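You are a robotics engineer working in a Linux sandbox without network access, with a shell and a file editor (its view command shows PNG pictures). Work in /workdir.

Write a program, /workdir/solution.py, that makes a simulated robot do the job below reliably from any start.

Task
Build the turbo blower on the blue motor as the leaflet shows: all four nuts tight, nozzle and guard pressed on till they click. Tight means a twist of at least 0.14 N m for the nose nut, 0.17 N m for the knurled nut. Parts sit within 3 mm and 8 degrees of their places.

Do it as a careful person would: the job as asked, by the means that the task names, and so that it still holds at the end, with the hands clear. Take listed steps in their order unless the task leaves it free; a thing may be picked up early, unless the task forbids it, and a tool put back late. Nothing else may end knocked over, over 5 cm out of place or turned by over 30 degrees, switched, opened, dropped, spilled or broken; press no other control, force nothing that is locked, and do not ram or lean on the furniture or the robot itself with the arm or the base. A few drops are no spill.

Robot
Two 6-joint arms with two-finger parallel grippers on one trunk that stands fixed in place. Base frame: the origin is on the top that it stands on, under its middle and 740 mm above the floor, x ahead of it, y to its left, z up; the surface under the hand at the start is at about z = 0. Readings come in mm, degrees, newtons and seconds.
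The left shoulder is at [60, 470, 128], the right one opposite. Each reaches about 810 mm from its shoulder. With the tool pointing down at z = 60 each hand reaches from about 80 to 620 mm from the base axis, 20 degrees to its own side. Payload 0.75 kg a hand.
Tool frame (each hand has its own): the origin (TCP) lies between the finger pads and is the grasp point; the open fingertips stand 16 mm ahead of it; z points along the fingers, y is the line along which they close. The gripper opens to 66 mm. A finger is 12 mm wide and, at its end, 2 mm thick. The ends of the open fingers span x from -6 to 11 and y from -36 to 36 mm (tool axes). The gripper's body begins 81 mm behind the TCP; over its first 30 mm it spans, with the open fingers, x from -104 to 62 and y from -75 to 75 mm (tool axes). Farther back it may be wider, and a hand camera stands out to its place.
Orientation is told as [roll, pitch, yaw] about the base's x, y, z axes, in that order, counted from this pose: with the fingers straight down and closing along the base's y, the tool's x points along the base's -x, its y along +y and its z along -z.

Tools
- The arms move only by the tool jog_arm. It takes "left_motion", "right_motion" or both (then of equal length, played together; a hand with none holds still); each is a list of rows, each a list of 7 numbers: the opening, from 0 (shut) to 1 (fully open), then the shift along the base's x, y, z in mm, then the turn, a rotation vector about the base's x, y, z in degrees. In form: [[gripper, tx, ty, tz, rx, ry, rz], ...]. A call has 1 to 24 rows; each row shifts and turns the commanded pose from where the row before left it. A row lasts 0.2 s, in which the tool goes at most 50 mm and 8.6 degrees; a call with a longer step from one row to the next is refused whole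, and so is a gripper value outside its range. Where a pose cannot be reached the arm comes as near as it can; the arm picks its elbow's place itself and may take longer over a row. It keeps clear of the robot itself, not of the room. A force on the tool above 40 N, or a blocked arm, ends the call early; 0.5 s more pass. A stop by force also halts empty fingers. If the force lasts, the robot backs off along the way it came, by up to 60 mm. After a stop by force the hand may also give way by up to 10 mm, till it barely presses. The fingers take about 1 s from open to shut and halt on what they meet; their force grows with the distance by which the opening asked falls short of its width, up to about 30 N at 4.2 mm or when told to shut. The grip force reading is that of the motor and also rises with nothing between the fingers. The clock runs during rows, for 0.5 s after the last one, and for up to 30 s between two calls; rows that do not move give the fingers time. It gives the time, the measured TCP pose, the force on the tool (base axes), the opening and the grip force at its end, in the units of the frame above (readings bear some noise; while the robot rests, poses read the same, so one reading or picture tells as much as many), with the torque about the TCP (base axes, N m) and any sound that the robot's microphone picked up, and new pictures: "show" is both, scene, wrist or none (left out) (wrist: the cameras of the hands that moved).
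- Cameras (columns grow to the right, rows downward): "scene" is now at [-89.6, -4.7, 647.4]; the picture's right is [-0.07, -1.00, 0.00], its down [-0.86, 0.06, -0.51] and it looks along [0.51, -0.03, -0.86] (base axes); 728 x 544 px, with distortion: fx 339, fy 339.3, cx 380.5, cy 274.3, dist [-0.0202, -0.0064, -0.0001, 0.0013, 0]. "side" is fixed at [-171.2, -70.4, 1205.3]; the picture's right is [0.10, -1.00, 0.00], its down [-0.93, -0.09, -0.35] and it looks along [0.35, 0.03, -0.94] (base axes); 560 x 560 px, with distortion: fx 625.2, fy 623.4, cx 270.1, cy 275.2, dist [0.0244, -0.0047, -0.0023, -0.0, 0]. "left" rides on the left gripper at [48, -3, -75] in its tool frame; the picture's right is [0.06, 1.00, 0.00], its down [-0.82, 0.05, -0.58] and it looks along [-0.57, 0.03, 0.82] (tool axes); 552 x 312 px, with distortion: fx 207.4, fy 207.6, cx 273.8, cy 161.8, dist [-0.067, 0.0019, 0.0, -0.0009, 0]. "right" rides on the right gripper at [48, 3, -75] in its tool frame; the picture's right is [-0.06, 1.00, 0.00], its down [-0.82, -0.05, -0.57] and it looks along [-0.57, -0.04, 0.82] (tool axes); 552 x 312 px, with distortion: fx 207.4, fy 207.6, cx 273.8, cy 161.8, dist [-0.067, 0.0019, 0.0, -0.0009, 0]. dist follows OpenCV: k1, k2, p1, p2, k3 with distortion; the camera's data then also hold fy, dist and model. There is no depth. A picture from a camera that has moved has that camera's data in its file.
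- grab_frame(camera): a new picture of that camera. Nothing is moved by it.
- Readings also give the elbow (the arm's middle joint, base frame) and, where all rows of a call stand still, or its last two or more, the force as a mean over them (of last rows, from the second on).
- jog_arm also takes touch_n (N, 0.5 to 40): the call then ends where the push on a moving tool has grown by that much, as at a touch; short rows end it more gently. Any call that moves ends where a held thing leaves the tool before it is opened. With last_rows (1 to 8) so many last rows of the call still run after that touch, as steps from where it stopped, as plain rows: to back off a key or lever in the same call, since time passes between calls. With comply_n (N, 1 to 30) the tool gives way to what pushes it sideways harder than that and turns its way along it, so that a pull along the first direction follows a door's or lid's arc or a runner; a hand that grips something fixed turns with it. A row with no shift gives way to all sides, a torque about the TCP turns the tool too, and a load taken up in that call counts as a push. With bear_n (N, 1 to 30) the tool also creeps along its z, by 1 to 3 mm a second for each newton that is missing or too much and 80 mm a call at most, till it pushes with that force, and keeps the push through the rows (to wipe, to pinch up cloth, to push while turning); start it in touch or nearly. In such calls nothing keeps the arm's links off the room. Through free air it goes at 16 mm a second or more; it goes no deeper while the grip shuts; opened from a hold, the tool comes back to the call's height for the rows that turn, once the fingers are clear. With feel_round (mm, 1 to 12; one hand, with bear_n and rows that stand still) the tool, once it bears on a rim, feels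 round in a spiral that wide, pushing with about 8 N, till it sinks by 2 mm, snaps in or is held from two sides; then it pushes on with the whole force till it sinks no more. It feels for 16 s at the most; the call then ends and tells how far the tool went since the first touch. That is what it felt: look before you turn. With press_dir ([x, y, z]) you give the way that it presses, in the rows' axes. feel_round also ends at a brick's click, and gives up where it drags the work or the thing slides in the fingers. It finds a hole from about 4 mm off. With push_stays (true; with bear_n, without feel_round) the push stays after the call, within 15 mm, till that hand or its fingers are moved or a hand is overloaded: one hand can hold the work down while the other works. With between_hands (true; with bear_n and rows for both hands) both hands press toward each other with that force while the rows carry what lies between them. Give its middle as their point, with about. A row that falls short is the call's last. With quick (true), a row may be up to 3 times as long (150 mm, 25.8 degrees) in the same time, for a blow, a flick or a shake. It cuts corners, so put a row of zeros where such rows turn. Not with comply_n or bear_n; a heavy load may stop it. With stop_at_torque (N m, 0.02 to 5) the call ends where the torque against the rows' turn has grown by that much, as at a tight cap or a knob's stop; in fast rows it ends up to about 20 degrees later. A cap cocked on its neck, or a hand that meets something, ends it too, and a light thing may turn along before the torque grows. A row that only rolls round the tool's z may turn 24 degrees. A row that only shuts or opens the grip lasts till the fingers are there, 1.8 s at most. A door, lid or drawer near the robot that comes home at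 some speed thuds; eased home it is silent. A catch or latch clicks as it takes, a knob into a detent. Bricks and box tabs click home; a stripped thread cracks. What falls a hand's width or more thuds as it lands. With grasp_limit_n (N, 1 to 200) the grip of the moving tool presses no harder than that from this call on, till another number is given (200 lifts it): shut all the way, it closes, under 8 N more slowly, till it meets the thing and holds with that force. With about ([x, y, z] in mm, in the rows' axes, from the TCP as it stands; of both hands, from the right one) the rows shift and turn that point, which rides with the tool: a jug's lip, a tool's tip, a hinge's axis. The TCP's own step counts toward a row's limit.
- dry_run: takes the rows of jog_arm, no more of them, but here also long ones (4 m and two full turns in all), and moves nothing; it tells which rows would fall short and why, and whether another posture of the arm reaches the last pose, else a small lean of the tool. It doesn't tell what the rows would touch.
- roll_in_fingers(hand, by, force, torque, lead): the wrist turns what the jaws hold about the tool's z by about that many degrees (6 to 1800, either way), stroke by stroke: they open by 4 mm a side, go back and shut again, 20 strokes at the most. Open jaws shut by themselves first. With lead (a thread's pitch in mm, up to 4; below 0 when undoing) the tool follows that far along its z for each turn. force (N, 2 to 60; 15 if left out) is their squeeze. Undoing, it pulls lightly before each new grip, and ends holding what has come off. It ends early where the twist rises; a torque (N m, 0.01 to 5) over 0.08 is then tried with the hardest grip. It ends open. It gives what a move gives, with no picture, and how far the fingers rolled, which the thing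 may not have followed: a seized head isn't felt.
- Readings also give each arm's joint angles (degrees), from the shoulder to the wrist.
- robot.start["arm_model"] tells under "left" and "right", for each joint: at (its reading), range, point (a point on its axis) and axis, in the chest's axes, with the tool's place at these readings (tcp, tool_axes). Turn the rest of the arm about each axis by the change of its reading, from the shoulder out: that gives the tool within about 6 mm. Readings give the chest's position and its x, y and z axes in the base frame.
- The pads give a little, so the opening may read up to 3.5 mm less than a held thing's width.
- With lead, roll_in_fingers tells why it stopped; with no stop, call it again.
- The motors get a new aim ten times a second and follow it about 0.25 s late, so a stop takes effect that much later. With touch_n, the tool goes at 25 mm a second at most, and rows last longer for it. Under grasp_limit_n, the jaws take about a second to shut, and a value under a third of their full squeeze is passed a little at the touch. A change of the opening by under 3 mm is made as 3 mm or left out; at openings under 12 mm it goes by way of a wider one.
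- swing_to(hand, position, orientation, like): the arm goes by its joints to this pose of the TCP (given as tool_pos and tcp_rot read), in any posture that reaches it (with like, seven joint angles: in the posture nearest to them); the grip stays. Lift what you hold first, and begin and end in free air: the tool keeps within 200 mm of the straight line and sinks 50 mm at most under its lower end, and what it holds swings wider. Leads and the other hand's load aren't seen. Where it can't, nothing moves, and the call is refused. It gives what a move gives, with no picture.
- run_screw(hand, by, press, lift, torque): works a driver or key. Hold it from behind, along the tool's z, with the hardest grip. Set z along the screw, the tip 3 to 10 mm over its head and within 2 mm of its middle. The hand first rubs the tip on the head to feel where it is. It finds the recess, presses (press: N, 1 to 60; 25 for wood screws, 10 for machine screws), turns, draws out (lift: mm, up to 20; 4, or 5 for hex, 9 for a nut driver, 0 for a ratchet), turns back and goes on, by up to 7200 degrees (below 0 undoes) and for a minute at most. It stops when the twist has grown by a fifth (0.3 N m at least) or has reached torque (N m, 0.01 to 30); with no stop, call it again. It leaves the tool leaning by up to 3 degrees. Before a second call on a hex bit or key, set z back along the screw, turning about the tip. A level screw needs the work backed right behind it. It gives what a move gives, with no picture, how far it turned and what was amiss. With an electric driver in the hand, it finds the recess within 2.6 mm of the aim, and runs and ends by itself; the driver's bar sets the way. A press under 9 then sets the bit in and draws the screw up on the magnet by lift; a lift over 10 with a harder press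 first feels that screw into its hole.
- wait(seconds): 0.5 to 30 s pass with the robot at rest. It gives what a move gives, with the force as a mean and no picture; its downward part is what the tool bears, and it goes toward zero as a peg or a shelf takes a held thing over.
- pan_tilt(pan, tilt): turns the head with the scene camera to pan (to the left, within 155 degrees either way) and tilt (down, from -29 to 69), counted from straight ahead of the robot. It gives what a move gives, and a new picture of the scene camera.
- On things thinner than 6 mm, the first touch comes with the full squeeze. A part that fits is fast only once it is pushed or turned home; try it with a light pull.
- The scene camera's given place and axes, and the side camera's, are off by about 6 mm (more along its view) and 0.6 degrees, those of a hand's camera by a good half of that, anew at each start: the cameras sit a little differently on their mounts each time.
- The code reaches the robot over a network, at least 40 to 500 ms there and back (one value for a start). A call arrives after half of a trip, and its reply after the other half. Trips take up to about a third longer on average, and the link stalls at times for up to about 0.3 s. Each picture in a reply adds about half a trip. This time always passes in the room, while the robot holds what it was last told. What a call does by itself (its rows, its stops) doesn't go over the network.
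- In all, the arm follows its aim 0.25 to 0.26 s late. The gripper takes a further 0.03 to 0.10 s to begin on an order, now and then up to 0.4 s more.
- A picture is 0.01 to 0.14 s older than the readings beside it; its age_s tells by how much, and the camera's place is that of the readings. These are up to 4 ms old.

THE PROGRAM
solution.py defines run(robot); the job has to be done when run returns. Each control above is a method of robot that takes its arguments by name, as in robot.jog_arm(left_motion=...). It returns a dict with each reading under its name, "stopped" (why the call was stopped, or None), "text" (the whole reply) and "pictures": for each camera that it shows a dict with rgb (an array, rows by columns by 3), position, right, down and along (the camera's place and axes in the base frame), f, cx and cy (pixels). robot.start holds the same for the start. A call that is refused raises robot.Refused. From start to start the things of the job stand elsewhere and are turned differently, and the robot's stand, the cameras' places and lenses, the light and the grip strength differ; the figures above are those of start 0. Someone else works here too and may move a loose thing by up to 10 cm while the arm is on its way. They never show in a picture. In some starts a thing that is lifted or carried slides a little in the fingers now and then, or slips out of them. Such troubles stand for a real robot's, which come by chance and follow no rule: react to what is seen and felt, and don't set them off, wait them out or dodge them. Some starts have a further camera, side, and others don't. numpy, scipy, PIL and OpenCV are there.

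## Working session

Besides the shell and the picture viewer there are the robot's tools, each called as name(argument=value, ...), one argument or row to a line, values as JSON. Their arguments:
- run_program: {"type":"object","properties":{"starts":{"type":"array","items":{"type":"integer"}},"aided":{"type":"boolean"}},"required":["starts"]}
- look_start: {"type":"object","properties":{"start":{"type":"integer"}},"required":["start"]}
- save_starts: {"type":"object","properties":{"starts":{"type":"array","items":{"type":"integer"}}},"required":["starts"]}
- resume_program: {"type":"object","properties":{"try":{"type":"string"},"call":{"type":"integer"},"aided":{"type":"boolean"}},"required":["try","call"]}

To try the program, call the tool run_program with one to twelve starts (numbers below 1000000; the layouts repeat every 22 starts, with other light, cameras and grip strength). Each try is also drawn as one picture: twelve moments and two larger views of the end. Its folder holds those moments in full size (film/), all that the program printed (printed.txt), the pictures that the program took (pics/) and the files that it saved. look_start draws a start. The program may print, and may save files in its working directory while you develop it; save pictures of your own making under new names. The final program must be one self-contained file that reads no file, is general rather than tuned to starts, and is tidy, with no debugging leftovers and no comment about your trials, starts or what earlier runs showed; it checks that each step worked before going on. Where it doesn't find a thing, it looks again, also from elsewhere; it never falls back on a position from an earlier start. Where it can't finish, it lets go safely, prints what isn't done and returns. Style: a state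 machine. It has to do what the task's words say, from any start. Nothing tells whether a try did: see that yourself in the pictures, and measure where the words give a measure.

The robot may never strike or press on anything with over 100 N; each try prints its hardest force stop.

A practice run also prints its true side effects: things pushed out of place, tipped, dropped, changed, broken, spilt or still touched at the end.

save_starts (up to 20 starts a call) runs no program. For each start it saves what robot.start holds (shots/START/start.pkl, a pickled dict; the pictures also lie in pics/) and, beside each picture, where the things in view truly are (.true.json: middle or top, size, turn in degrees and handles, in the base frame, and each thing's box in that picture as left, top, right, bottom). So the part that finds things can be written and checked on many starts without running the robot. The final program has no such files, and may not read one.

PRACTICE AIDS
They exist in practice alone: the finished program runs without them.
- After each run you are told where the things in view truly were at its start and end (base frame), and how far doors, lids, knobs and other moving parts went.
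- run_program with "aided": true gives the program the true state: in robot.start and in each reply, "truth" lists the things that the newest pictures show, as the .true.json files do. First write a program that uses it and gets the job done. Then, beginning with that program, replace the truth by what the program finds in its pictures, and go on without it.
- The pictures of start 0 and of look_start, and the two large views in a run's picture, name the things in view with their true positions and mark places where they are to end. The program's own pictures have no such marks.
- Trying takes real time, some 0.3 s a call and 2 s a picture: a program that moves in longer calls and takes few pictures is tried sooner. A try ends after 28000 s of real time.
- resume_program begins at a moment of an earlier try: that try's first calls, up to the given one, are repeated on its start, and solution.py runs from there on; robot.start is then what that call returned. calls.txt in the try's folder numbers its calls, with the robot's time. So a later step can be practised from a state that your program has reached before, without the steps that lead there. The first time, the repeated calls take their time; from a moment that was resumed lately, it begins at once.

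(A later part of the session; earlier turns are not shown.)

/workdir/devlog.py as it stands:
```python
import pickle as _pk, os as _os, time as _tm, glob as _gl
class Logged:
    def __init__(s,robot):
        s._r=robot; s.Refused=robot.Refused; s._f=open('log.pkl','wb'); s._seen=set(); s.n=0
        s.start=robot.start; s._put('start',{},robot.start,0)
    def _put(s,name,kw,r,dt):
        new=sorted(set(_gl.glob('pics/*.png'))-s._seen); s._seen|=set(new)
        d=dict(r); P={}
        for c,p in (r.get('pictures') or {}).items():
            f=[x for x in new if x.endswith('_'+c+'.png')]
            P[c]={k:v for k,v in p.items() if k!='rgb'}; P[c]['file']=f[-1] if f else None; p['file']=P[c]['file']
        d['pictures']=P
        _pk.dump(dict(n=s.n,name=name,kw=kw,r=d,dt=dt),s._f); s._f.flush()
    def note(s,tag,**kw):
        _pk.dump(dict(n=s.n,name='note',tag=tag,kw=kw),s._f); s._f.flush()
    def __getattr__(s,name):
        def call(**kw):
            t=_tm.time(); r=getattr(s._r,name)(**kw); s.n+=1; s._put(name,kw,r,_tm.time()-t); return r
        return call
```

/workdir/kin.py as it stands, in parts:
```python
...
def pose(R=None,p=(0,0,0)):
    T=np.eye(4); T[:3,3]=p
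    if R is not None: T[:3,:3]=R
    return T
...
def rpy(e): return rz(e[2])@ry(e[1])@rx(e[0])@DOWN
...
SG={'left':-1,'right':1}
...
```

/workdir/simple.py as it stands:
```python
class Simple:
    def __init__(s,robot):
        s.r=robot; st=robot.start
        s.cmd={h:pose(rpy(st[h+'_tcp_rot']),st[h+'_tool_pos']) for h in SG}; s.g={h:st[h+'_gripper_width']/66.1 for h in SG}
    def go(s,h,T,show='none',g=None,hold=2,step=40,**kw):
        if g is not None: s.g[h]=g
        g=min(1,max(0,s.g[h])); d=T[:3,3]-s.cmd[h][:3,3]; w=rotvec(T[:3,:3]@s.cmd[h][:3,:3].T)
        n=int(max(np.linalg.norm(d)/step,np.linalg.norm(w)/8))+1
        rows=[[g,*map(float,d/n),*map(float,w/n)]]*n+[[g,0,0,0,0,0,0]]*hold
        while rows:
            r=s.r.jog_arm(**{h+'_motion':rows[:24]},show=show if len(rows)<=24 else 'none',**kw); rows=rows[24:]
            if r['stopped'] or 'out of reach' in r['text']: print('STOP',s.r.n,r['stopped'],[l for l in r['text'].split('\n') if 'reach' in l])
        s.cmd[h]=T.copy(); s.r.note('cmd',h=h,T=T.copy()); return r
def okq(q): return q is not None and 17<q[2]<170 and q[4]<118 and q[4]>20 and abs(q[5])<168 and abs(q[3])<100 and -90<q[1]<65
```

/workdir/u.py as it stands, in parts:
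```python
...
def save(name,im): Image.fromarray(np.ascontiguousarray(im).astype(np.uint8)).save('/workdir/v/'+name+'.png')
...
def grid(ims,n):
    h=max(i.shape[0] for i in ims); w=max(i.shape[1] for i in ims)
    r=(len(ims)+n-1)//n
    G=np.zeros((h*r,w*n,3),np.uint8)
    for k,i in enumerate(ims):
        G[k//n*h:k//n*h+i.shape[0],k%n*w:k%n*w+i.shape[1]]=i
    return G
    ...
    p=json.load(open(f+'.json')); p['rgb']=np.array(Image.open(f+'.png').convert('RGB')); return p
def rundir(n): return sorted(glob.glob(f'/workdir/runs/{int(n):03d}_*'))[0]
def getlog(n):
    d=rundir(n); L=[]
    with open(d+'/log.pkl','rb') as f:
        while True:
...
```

View /workdir/v/a.png

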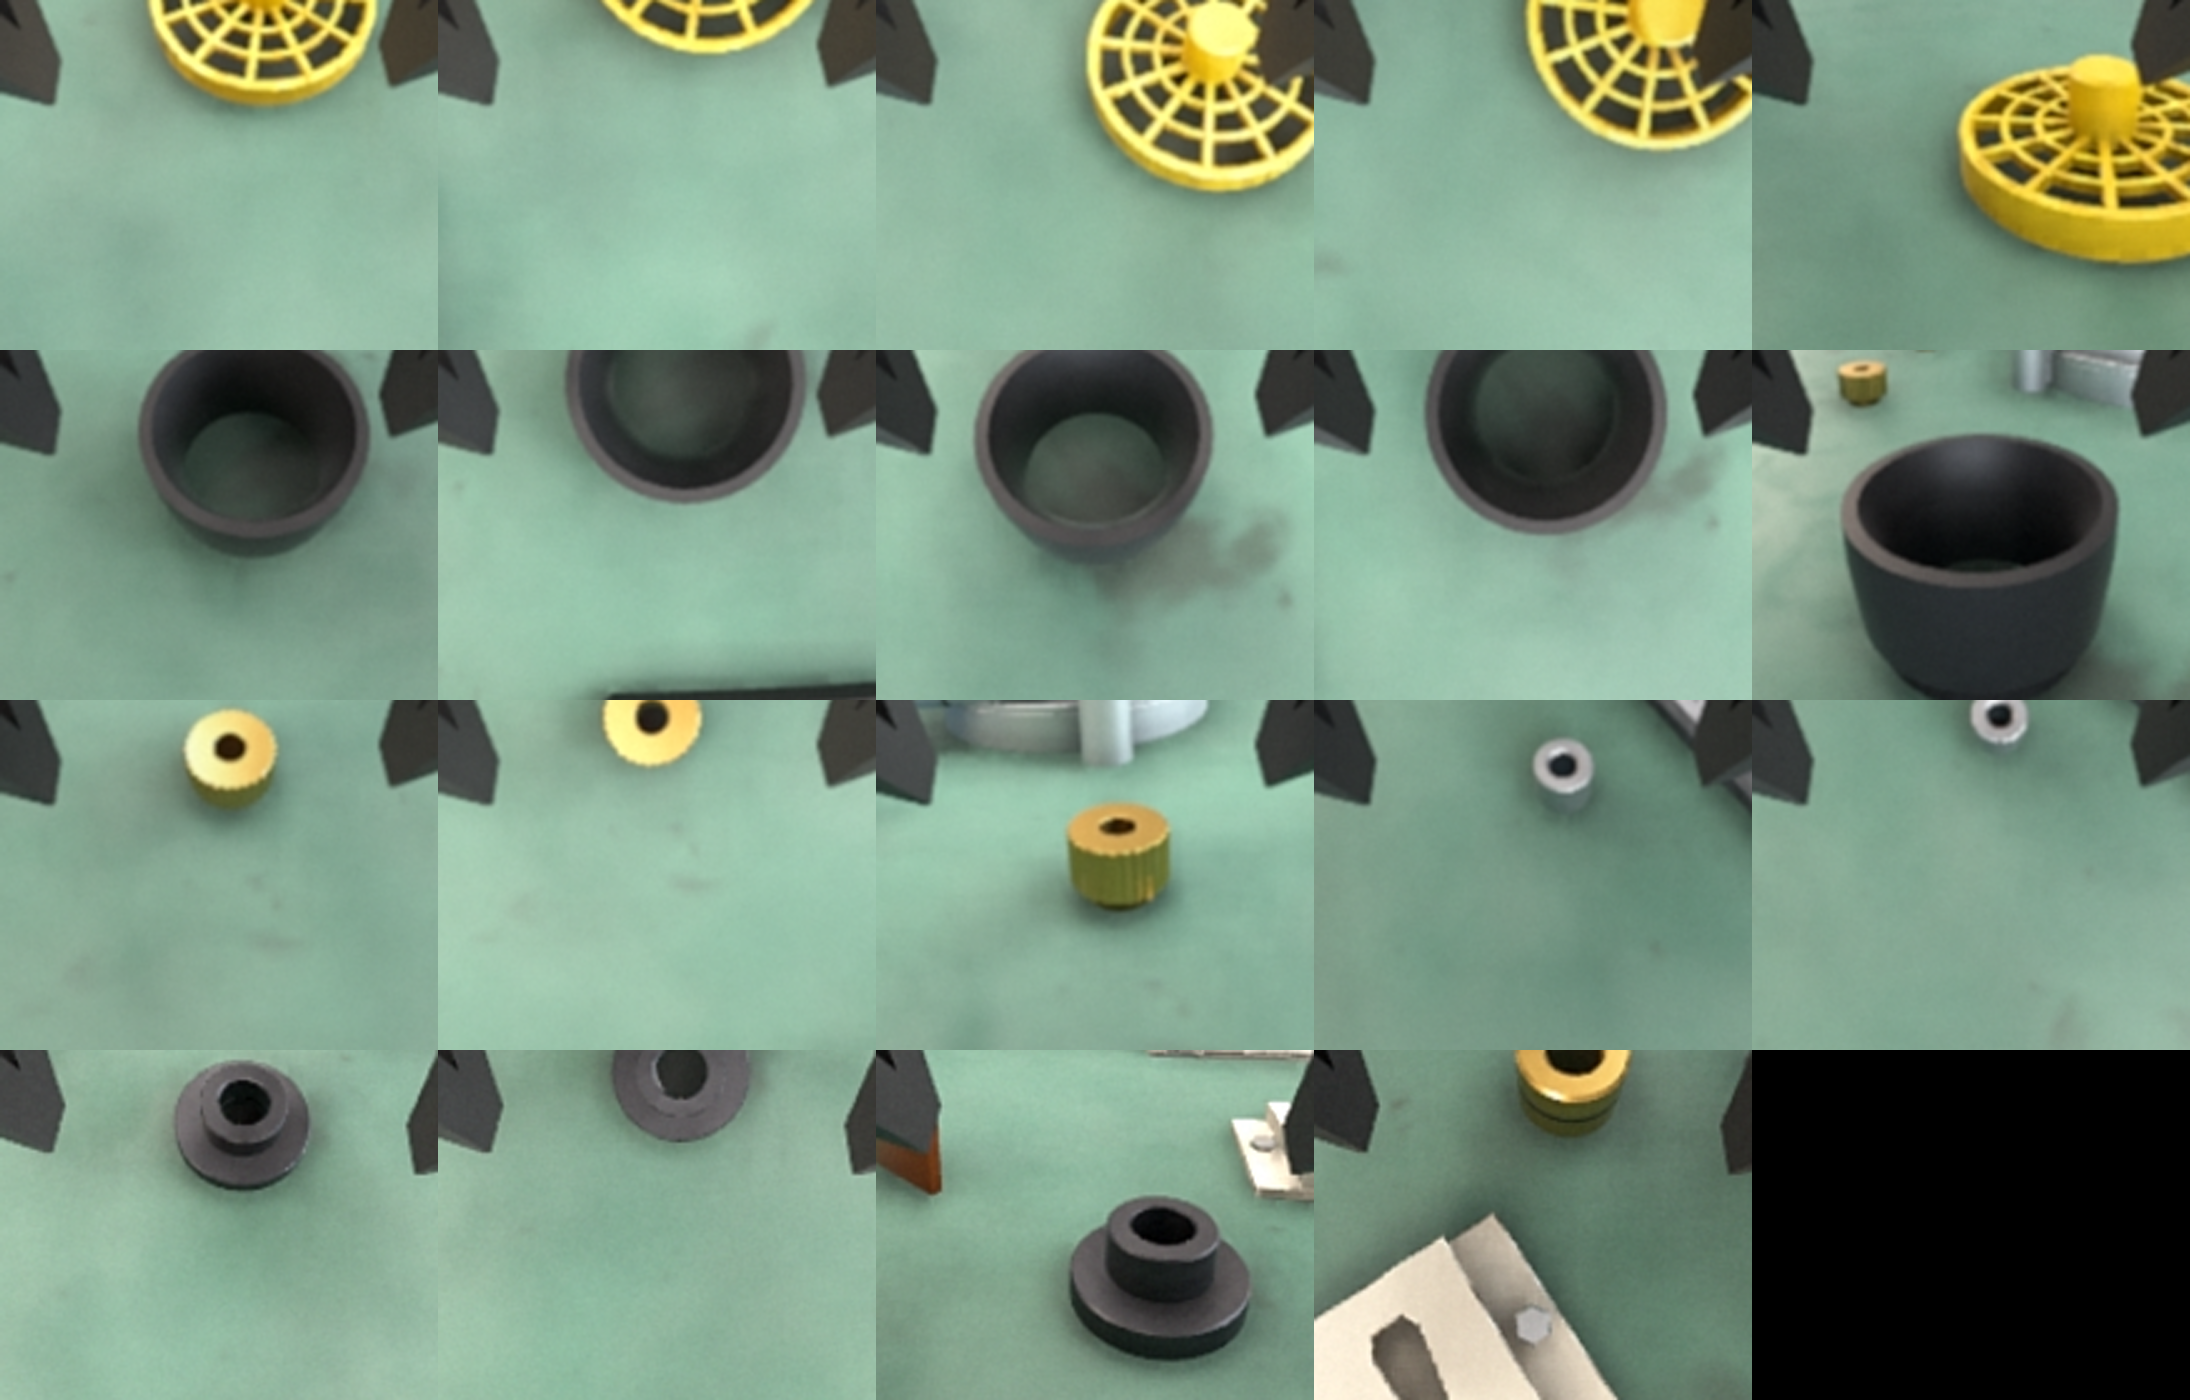

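View /workdir/v/b.png

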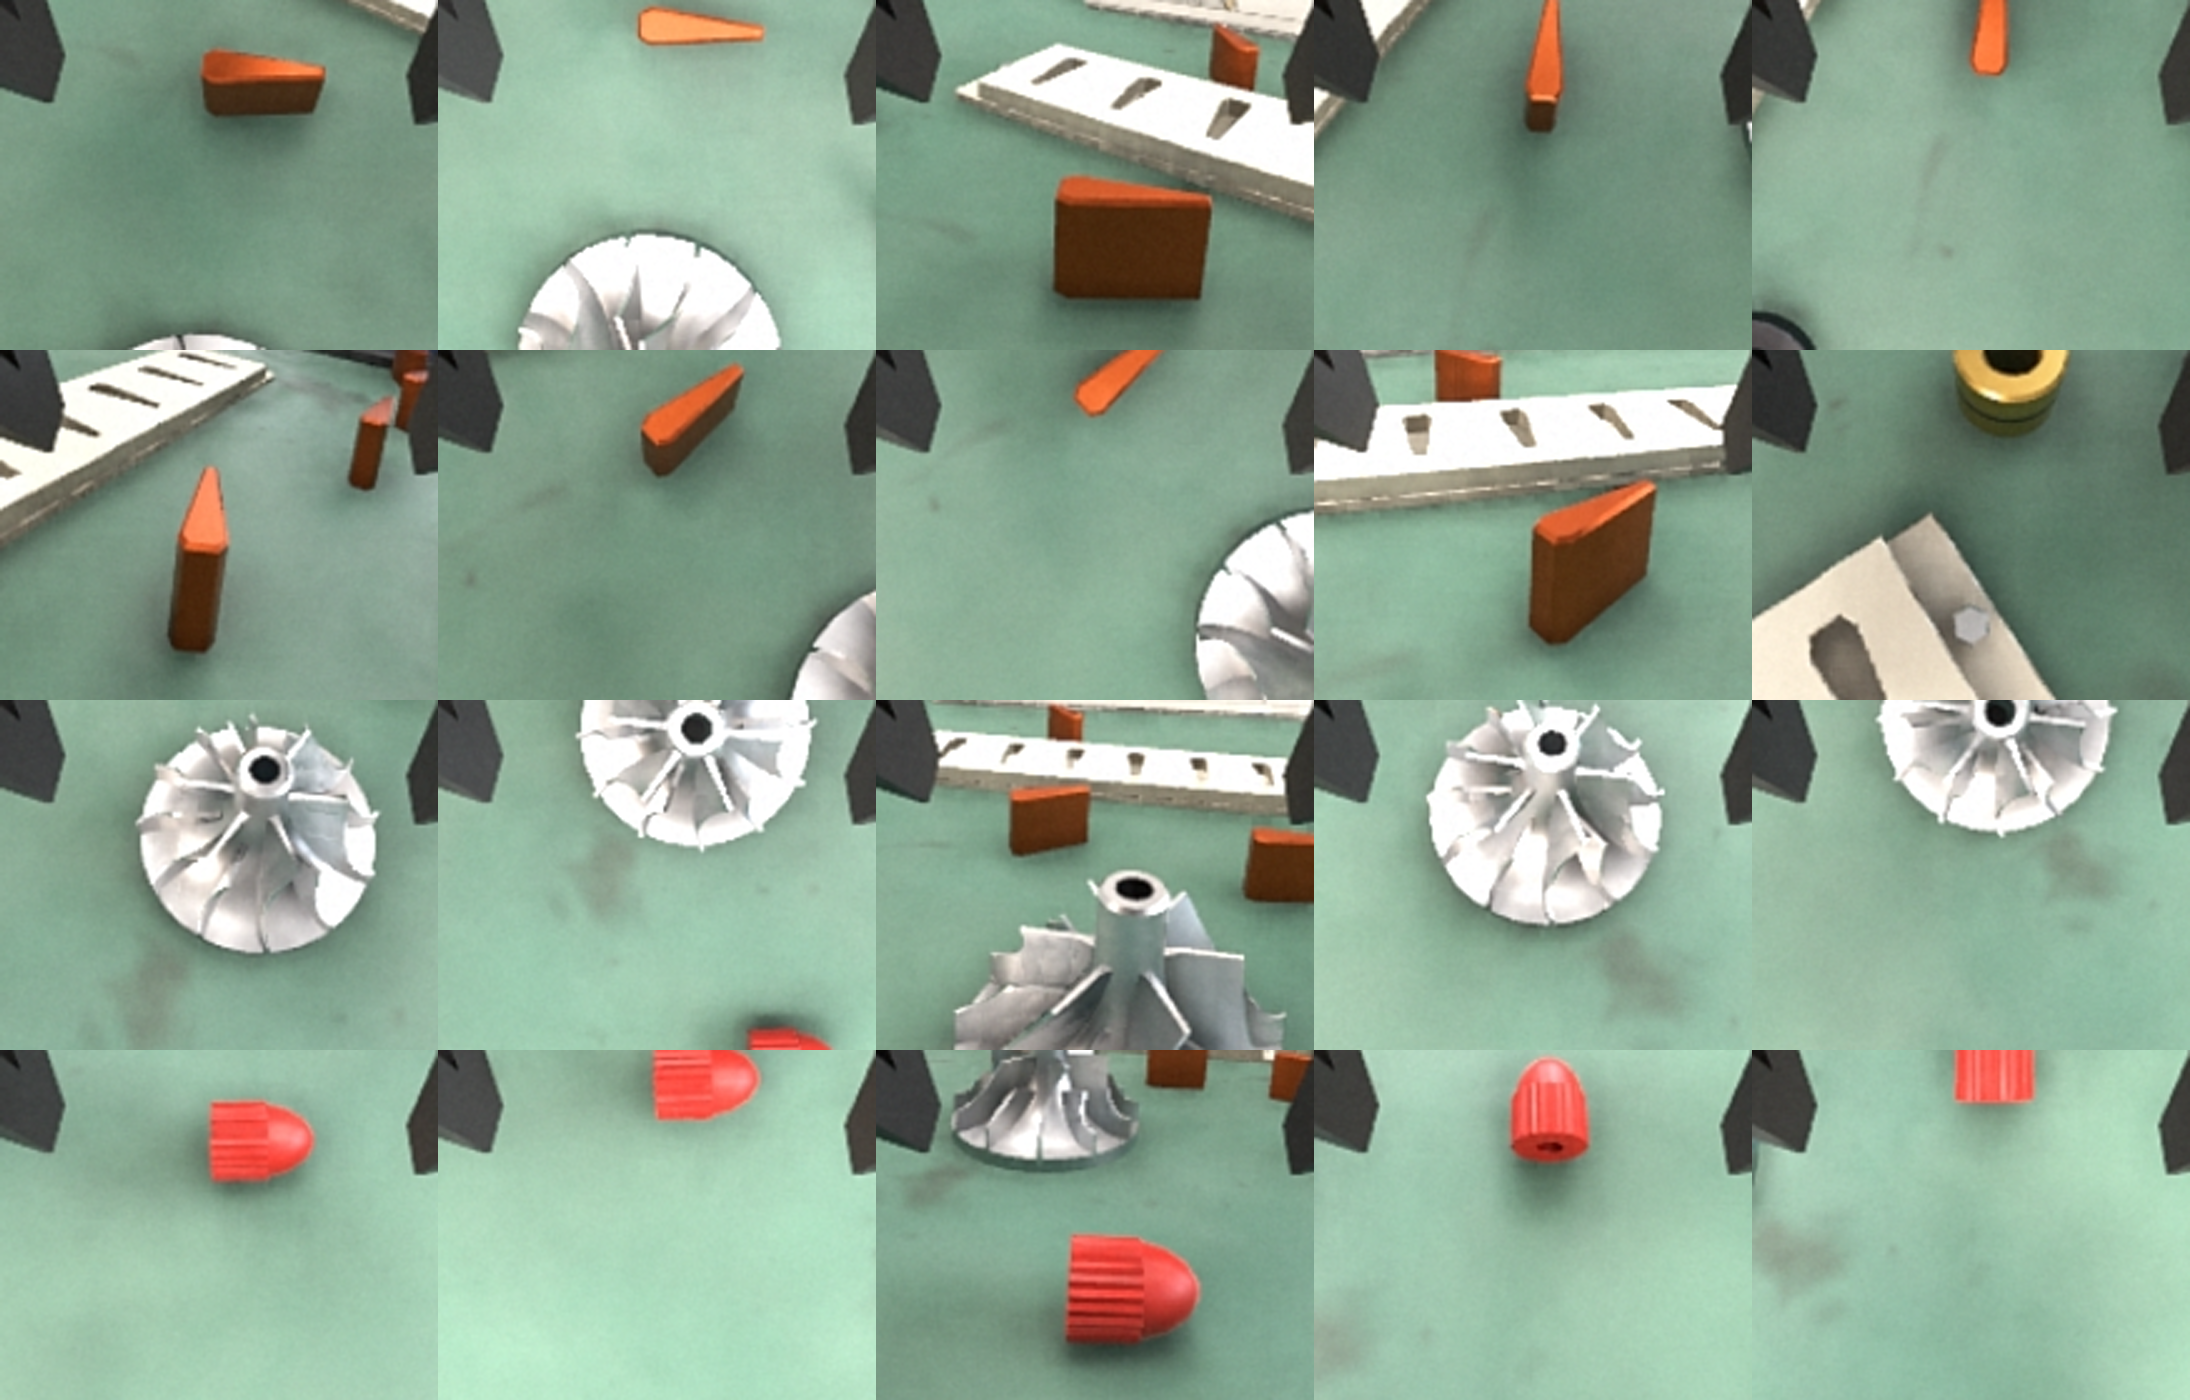

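```bash
cd /workdir; cat > exp.py <<'E'
def run(robot):
    robot=Logged(robot); S=Simple(robot)
    S.go('left',pose(rpy([0,0,0]),[330,250,200]))
    S.go('right',pose(rpy([0,0,30]),[300,-40,200]))
    def st(tag,rows):
        rows=[[1,*r,0,0,0] for r in rows]
        robot.jog_arm(left_motion=rows,right_motion=rows); robot.note('s',tag_=tag,d=np.sum(rows,0)[1:4])
    for k in range(6): st('zero',[[0,0,0]])
    for k in range(3): st('zero5',[[0,0,0]]*10)
    for ax in range(3):
        for sg in (1,-1):
            for k in range(14):
                d=np.zeros(3); d[ax]=sg*(.5 if ax<2 else -1.5); st('ramp',[d.tolist()])
    for rep in range(6):
        st('off',[[(-1)**rep*10,(-1)**(rep//2)*10,(-1)**rep*15]]); st('back',[[-(-1)**rep*10,-(-1)**(rep//2)*10,-(-1)**rep*15]])
        A=[np.array([.3,.3,1.])*a for a in (0,12,12,-11,-11,10,10,-9,-9,8,8,-7,-7,6,6,-5,-5,4,4,-3,-3,0,0)]
        st('dither',np.diff(A,axis=0).tolist())
E
cat kin.py devlog.py simple.py exp.py > solution.py
```

```text
(no output)
```

run_program(
  starts=[1,2],
)

```text
start 1: the program ran to its end; ended at 133 s after 113 calls; force stops 0; side effects: none; picture: runs/007_start1/film.png
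truly, at the start (base frame, mm): foil bearing middle [300.0, 197.0, 11.0], turned -122.0 degrees; thrust collar middle [467.0, 377.0, 8.0], turned -102.0 degrees; small impeller middle [276.0, 372.0, 23.0], turned -131.0 degrees; spacer sleeve middle [264.0, 52.0, 8.0], turned 65.0 degrees; diffuser vane middle [181.0, 23.0, 12.0], turned 171.0 degrees; diffuser vane middle [428.0, 5.0, 3.0], turned 80.0 degrees; diffuser vane middle [235.0, 219.0, 12.0], turned 87.0 degrees; diffuser vane middle [130.0, 176.0, 12.0], turned 89.0 degrees; diffuser vane middle [481.0, 135.0, 12.0], turned 123.0 degrees; diffuser vane middle [424.0, 74.0, 12.0], turned -97.0 degrees; diffuser vane middle [490.0, 46.0, 12.0], turned 9.0 degrees; scroll casing middle [363.0, -255.0, 35.0], turned -129.0 degrees; nose nut middle [124.0, -84.0, 10.0], turned -153.0 degrees; knurled nut middle [198.0, -56.0, 9.0], turned 124.0 degrees; knurled nut middle [73.0, -107.0, 9.0], turned 33.0 degrees; knurled nut middle [106.0, -215.0, 9.0], turned 101.0 degrees
truly, at the end (base frame, mm): foil bearing middle [300.0, 197.0, 11.0], turned -122.0 degrees; thrust collar middle [467.0, 377.0, 8.0], turned -102.0 degrees; small impeller middle [276.0, 372.0, 23.0], turned -131.0 degrees; spacer sleeve middle [264.0, 52.0, 8.0], turned 65.0 degrees; diffuser vane middle [181.0, 23.0, 12.0], turned 171.0 degrees; diffuser vane middle [428.0, 5.0, 3.0], turned 80.0 degrees; diffuser vane middle [235.0, 219.0, 12.0], turned 87.0 degrees; diffuser vane middle [130.0, 176.0, 12.0], turned 89.0 degrees; diffuser vane middle [481.0, 135.0, 12.0], turned 123.0 degrees; diffuser vane middle [424.0, 74.0, 12.0], turned -97.0 degrees; diffuser vane middle [490.0, 46.0, 12.0], turned 9.0 degrees; scroll casing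 middle [363.0, -255.0, 35.0], turned -129.0 degrees; nose nut middle [124.0, -84.0, 10.0], turned -153.0 degrees; knurled nut middle [198.0, -56.0, 9.0], turned 124.0 degrees; knurled nut middle [73.0, -107.0, 9.0], turned 33.0 degrees; knurled nut middle [106.0, -215.0, 9.0], turned 101.0 degrees

start 2: the program ran to its end; ended at 159 s after 113 calls; force stops 0; side effects: none; picture: runs/007_start2/film.png
truly, at the start (base frame, mm): foil bearing middle [191.0, 250.0, 11.0], turned -141.0 degrees; thrust collar middle [276.0, 487.0, 8.0], turned 101.0 degrees; small impeller middle [-37.0, 239.0, 23.0], turned 121.0 degrees; spacer sleeve middle [467.0, 223.0, 8.0], turned 94.0 degrees; diffuser vane middle [269.0, 176.0, 12.0], turned -146.0 degrees; diffuser vane middle [398.0, 163.0, 12.0], turned -48.0 degrees; diffuser vane middle [391.0, 346.0, 12.0], turned 109.0 degrees; diffuser vane middle [241.0, 341.0, 12.0], turned -61.0 degrees; diffuser vane middle [462.0, 464.0, 12.0], turned -180.0 degrees; diffuser vane middle [92.0, 44.0, 12.0], turned -143.0 degrees; diffuser vane middle [348.0, 170.0, 12.0], turned 146.0 degrees; scroll casing middle [386.0, -131.0, 35.0], turned 80.0 degrees; nose nut middle [338.0, -301.0, 10.0], turned 150.0 degrees; knurled nut middle [158.0, -306.0, 9.0], turned 104.0 degrees; knurled nut middle [144.0, -127.0, 9.0], turned -35.0 degrees; knurled nut middle [202.0, -113.0, 9.0], turned 161.0 degrees
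truly, at the end (base frame, mm): foil bearing middle [191.0, 250.0, 11.0], turned -141.0 degrees; thrust collar middle [276.0, 487.0, 8.0], turned 101.0 degrees; small impeller middle [-37.0, 239.0, 23.0], turned 121.0 degrees; spacer sleeve middle [467.0, 223.0, 8.0], turned 94.0 degrees; diffuser vane middle [269.0, 176.0, 12.0], turned -146.0 degrees; diffuser vane middle [398.0, 163.0, 12.0], turned -48.0 degrees; diffuser vane middle [391.0, 346.0, 12.0], turned 109.0 degrees; diffuser vane middle [241.0, 341.0, 12.0], turned -61.0 degrees; diffuser vane middle [462.0, 464.0, 12.0], turned -180.0 degrees; diffuser vane middle [92.0, 44.0, 12.0], turned -143.0 degrees; diffuser vane middle [348.0, 170.0, 12.0], turned 146.0 degrees; scroll casing middle [386.0, -131.0, 35.0], turned 80.0 degrees; nose nut middle [338.0, -301.0, 10.0], turned 150.0 degrees; knurled nut middle [158.0, -306.0, 9.0], turned 104.0 degrees; knurled nut middle [144.0, -127.0, 9.0], turned -35.0 degrees; knurled nut middle [202.0, -113.0, 9.0], turned 161.0 degrees
```

```bash
cd /workdir; python3 - <<'E'
s=open('u.py').read()
s=s.replace("def rundir(n): return sorted(glob.glob(f'/workdir/runs/{int(n):03d}_*'))[0]","""def rundir(n):
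    if isinstance(n,str) and '_' in n:
        a,b=n.split('_'); return sorted(glob.glob(f'/workdir/runs/{int(a):03d}_start{b}')+glob.glob(f'/workdir/runs/{int(a):03d}_start{b}_*'))[0]
    return sorted(glob.glob(f'/workdir/runs/{int(n):03d}_*'))[0]""")
open('u.py','w').write(s)
E
cat >> ef.py <<'E'
def plot(series,name='a',W=700,H=260,n=3):
    ims=[]
    for title,Ys in series:
        im=np.full((H,W,3),255,np.uint8); Ys=[np.asarray(y,float) for y in Ys]; lo=min(np.nanmin(y) for y in Ys); hi=max(np.nanmax(y) for y in Ys)+1e-6
        st=10**np.floor(np.log10((hi-lo)/2)); st*=2 if (hi-lo)/st>12 else 1
        f=lambda v:int(H-10-(v-lo)/(hi-lo)*(H-30))
        for v in np.arange(np.ceil(lo/st)*st,hi,st): cv2.line(im,(0,f(v)),(W,f(v)),(220,220,220)); cv2.putText(im,'%g'%round(v,3),(0,f(v)),0,.35,(0,0,0))
        for y,c in zip(Ys,[(255,0,0),(0,160,0),(0,0,255),(255,150,150),(120,220,120),(150,150,255),(0,0,0)]):
            pts=np.array([[30+i*(W-40)/max(1,len(y)-1),f(v)] for i,v in enumerate(y)],np.int32); cv2.polylines(im,[pts],False,c,1,cv2.LINE_AA)
            for p in pts: cv2.circle(im,tuple(map(int,p)),2,c,-1)
        cv2.putText(im,title,(60,14),0,.5,(0,0,0)); ims.append(im)
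    save(name,grid(ims,n))
E
python3 - <<'E'
from ef import *
ser=[]
for run in ('7_1','7_2'):
    L=getlog(run)
    for h in SG:
        P=[];D=[];Q=[];F=[]
        for i,e in enumerate(L):
            if e['name']=='note' and e['tag']=='s': r=L[i-1]['r']; P.append(r[h+'_tool_pos']); D.append(e['kw']['d']); Q.append(np.delete(r[h+'_joint angles'],2)); F.append(r[h+'_contact_force'])
        P=np.array(P); D=np.cumsum(D,0); P-=P[0]; Q=np.array(Q); Q-=Q[0]
        ser+=[(run+h+' pos',[*P[:93].T,*D[:93].T]),('q',[*Q[:93].T]),('F',[*np.array(F)[:93].T])]
        print(run,h,'back',(P-D)[94::3].T.tolist()and'');print((P-D)[94::3].T);print((P-D)[95::3].T)
plot(ser)
E
```

```text
7_1 left back 
[[  3.4  -0.5   3.2  -0.6   4.3  -0.2]
 [  1.1   1.8  -3.6  -1.    0.2   0.7]
 [ -5.   -5.5  -9.4 -13.9  -7.1  -4.9]]
[[  2.6   0.3   2.3   2.6   2.2   1.6]
 [ -0.6  -0.3  -1.2  -1.2  -1.8   0.1]
 [ -6.3  -2.5 -11.  -10.   -9.   -4.1]]
7_1 right back 
[[  1.2  -2.8   0.6  -3.7   2.3  -3.2]
 [  6.    4.3   3.5   3.3   6.3   5.4]
 [-13.4  -9.2  -8.3   0.8 -13.1 -10.6]]
[[ -1.5  -1.   -1.5  -1.3  -1.5  -0.8]
 [  4.4   4.3   4.    4.8   4.9   4. ]
 [ -8.1  -9.8 -10.1  -8.6  -7.9 -10.2]]
7_2 left back 
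[[  2.2  -1.3   3.   -1.2   2.5  -1.3]
 [  0.5   2.1  -2.2  -0.7  -0.1   2.5]
 [ -3.3  -5.5 -11.1 -15.6  -7.8  -5.5]]
[[  0.4  -0.4   1.5   1.2   1.1   0.1]
 [  0.3   0.8  -1.   -1.   -0.8  -0. ]
 [ -6.9  -3.5 -12.6 -11.  -10.9  -3.2]]
7_2 right back 
[[  3.5  -0.1   2.2  -1.6   4.    0. ]
 [  2.5   1.9   1.3  -0.3   3.    1.7]
 [-18.6 -14.2  -8.7  -4.5 -18.4 -17. ]]
[[  0.9   1.3   1.1   0.8   1.4   1.2]
 [  0.9   1.1   1.5   1.4   1.1   1.7]
 [-13.9 -14.8 -16.7 -13.5 -16.8 -13. ]]
```

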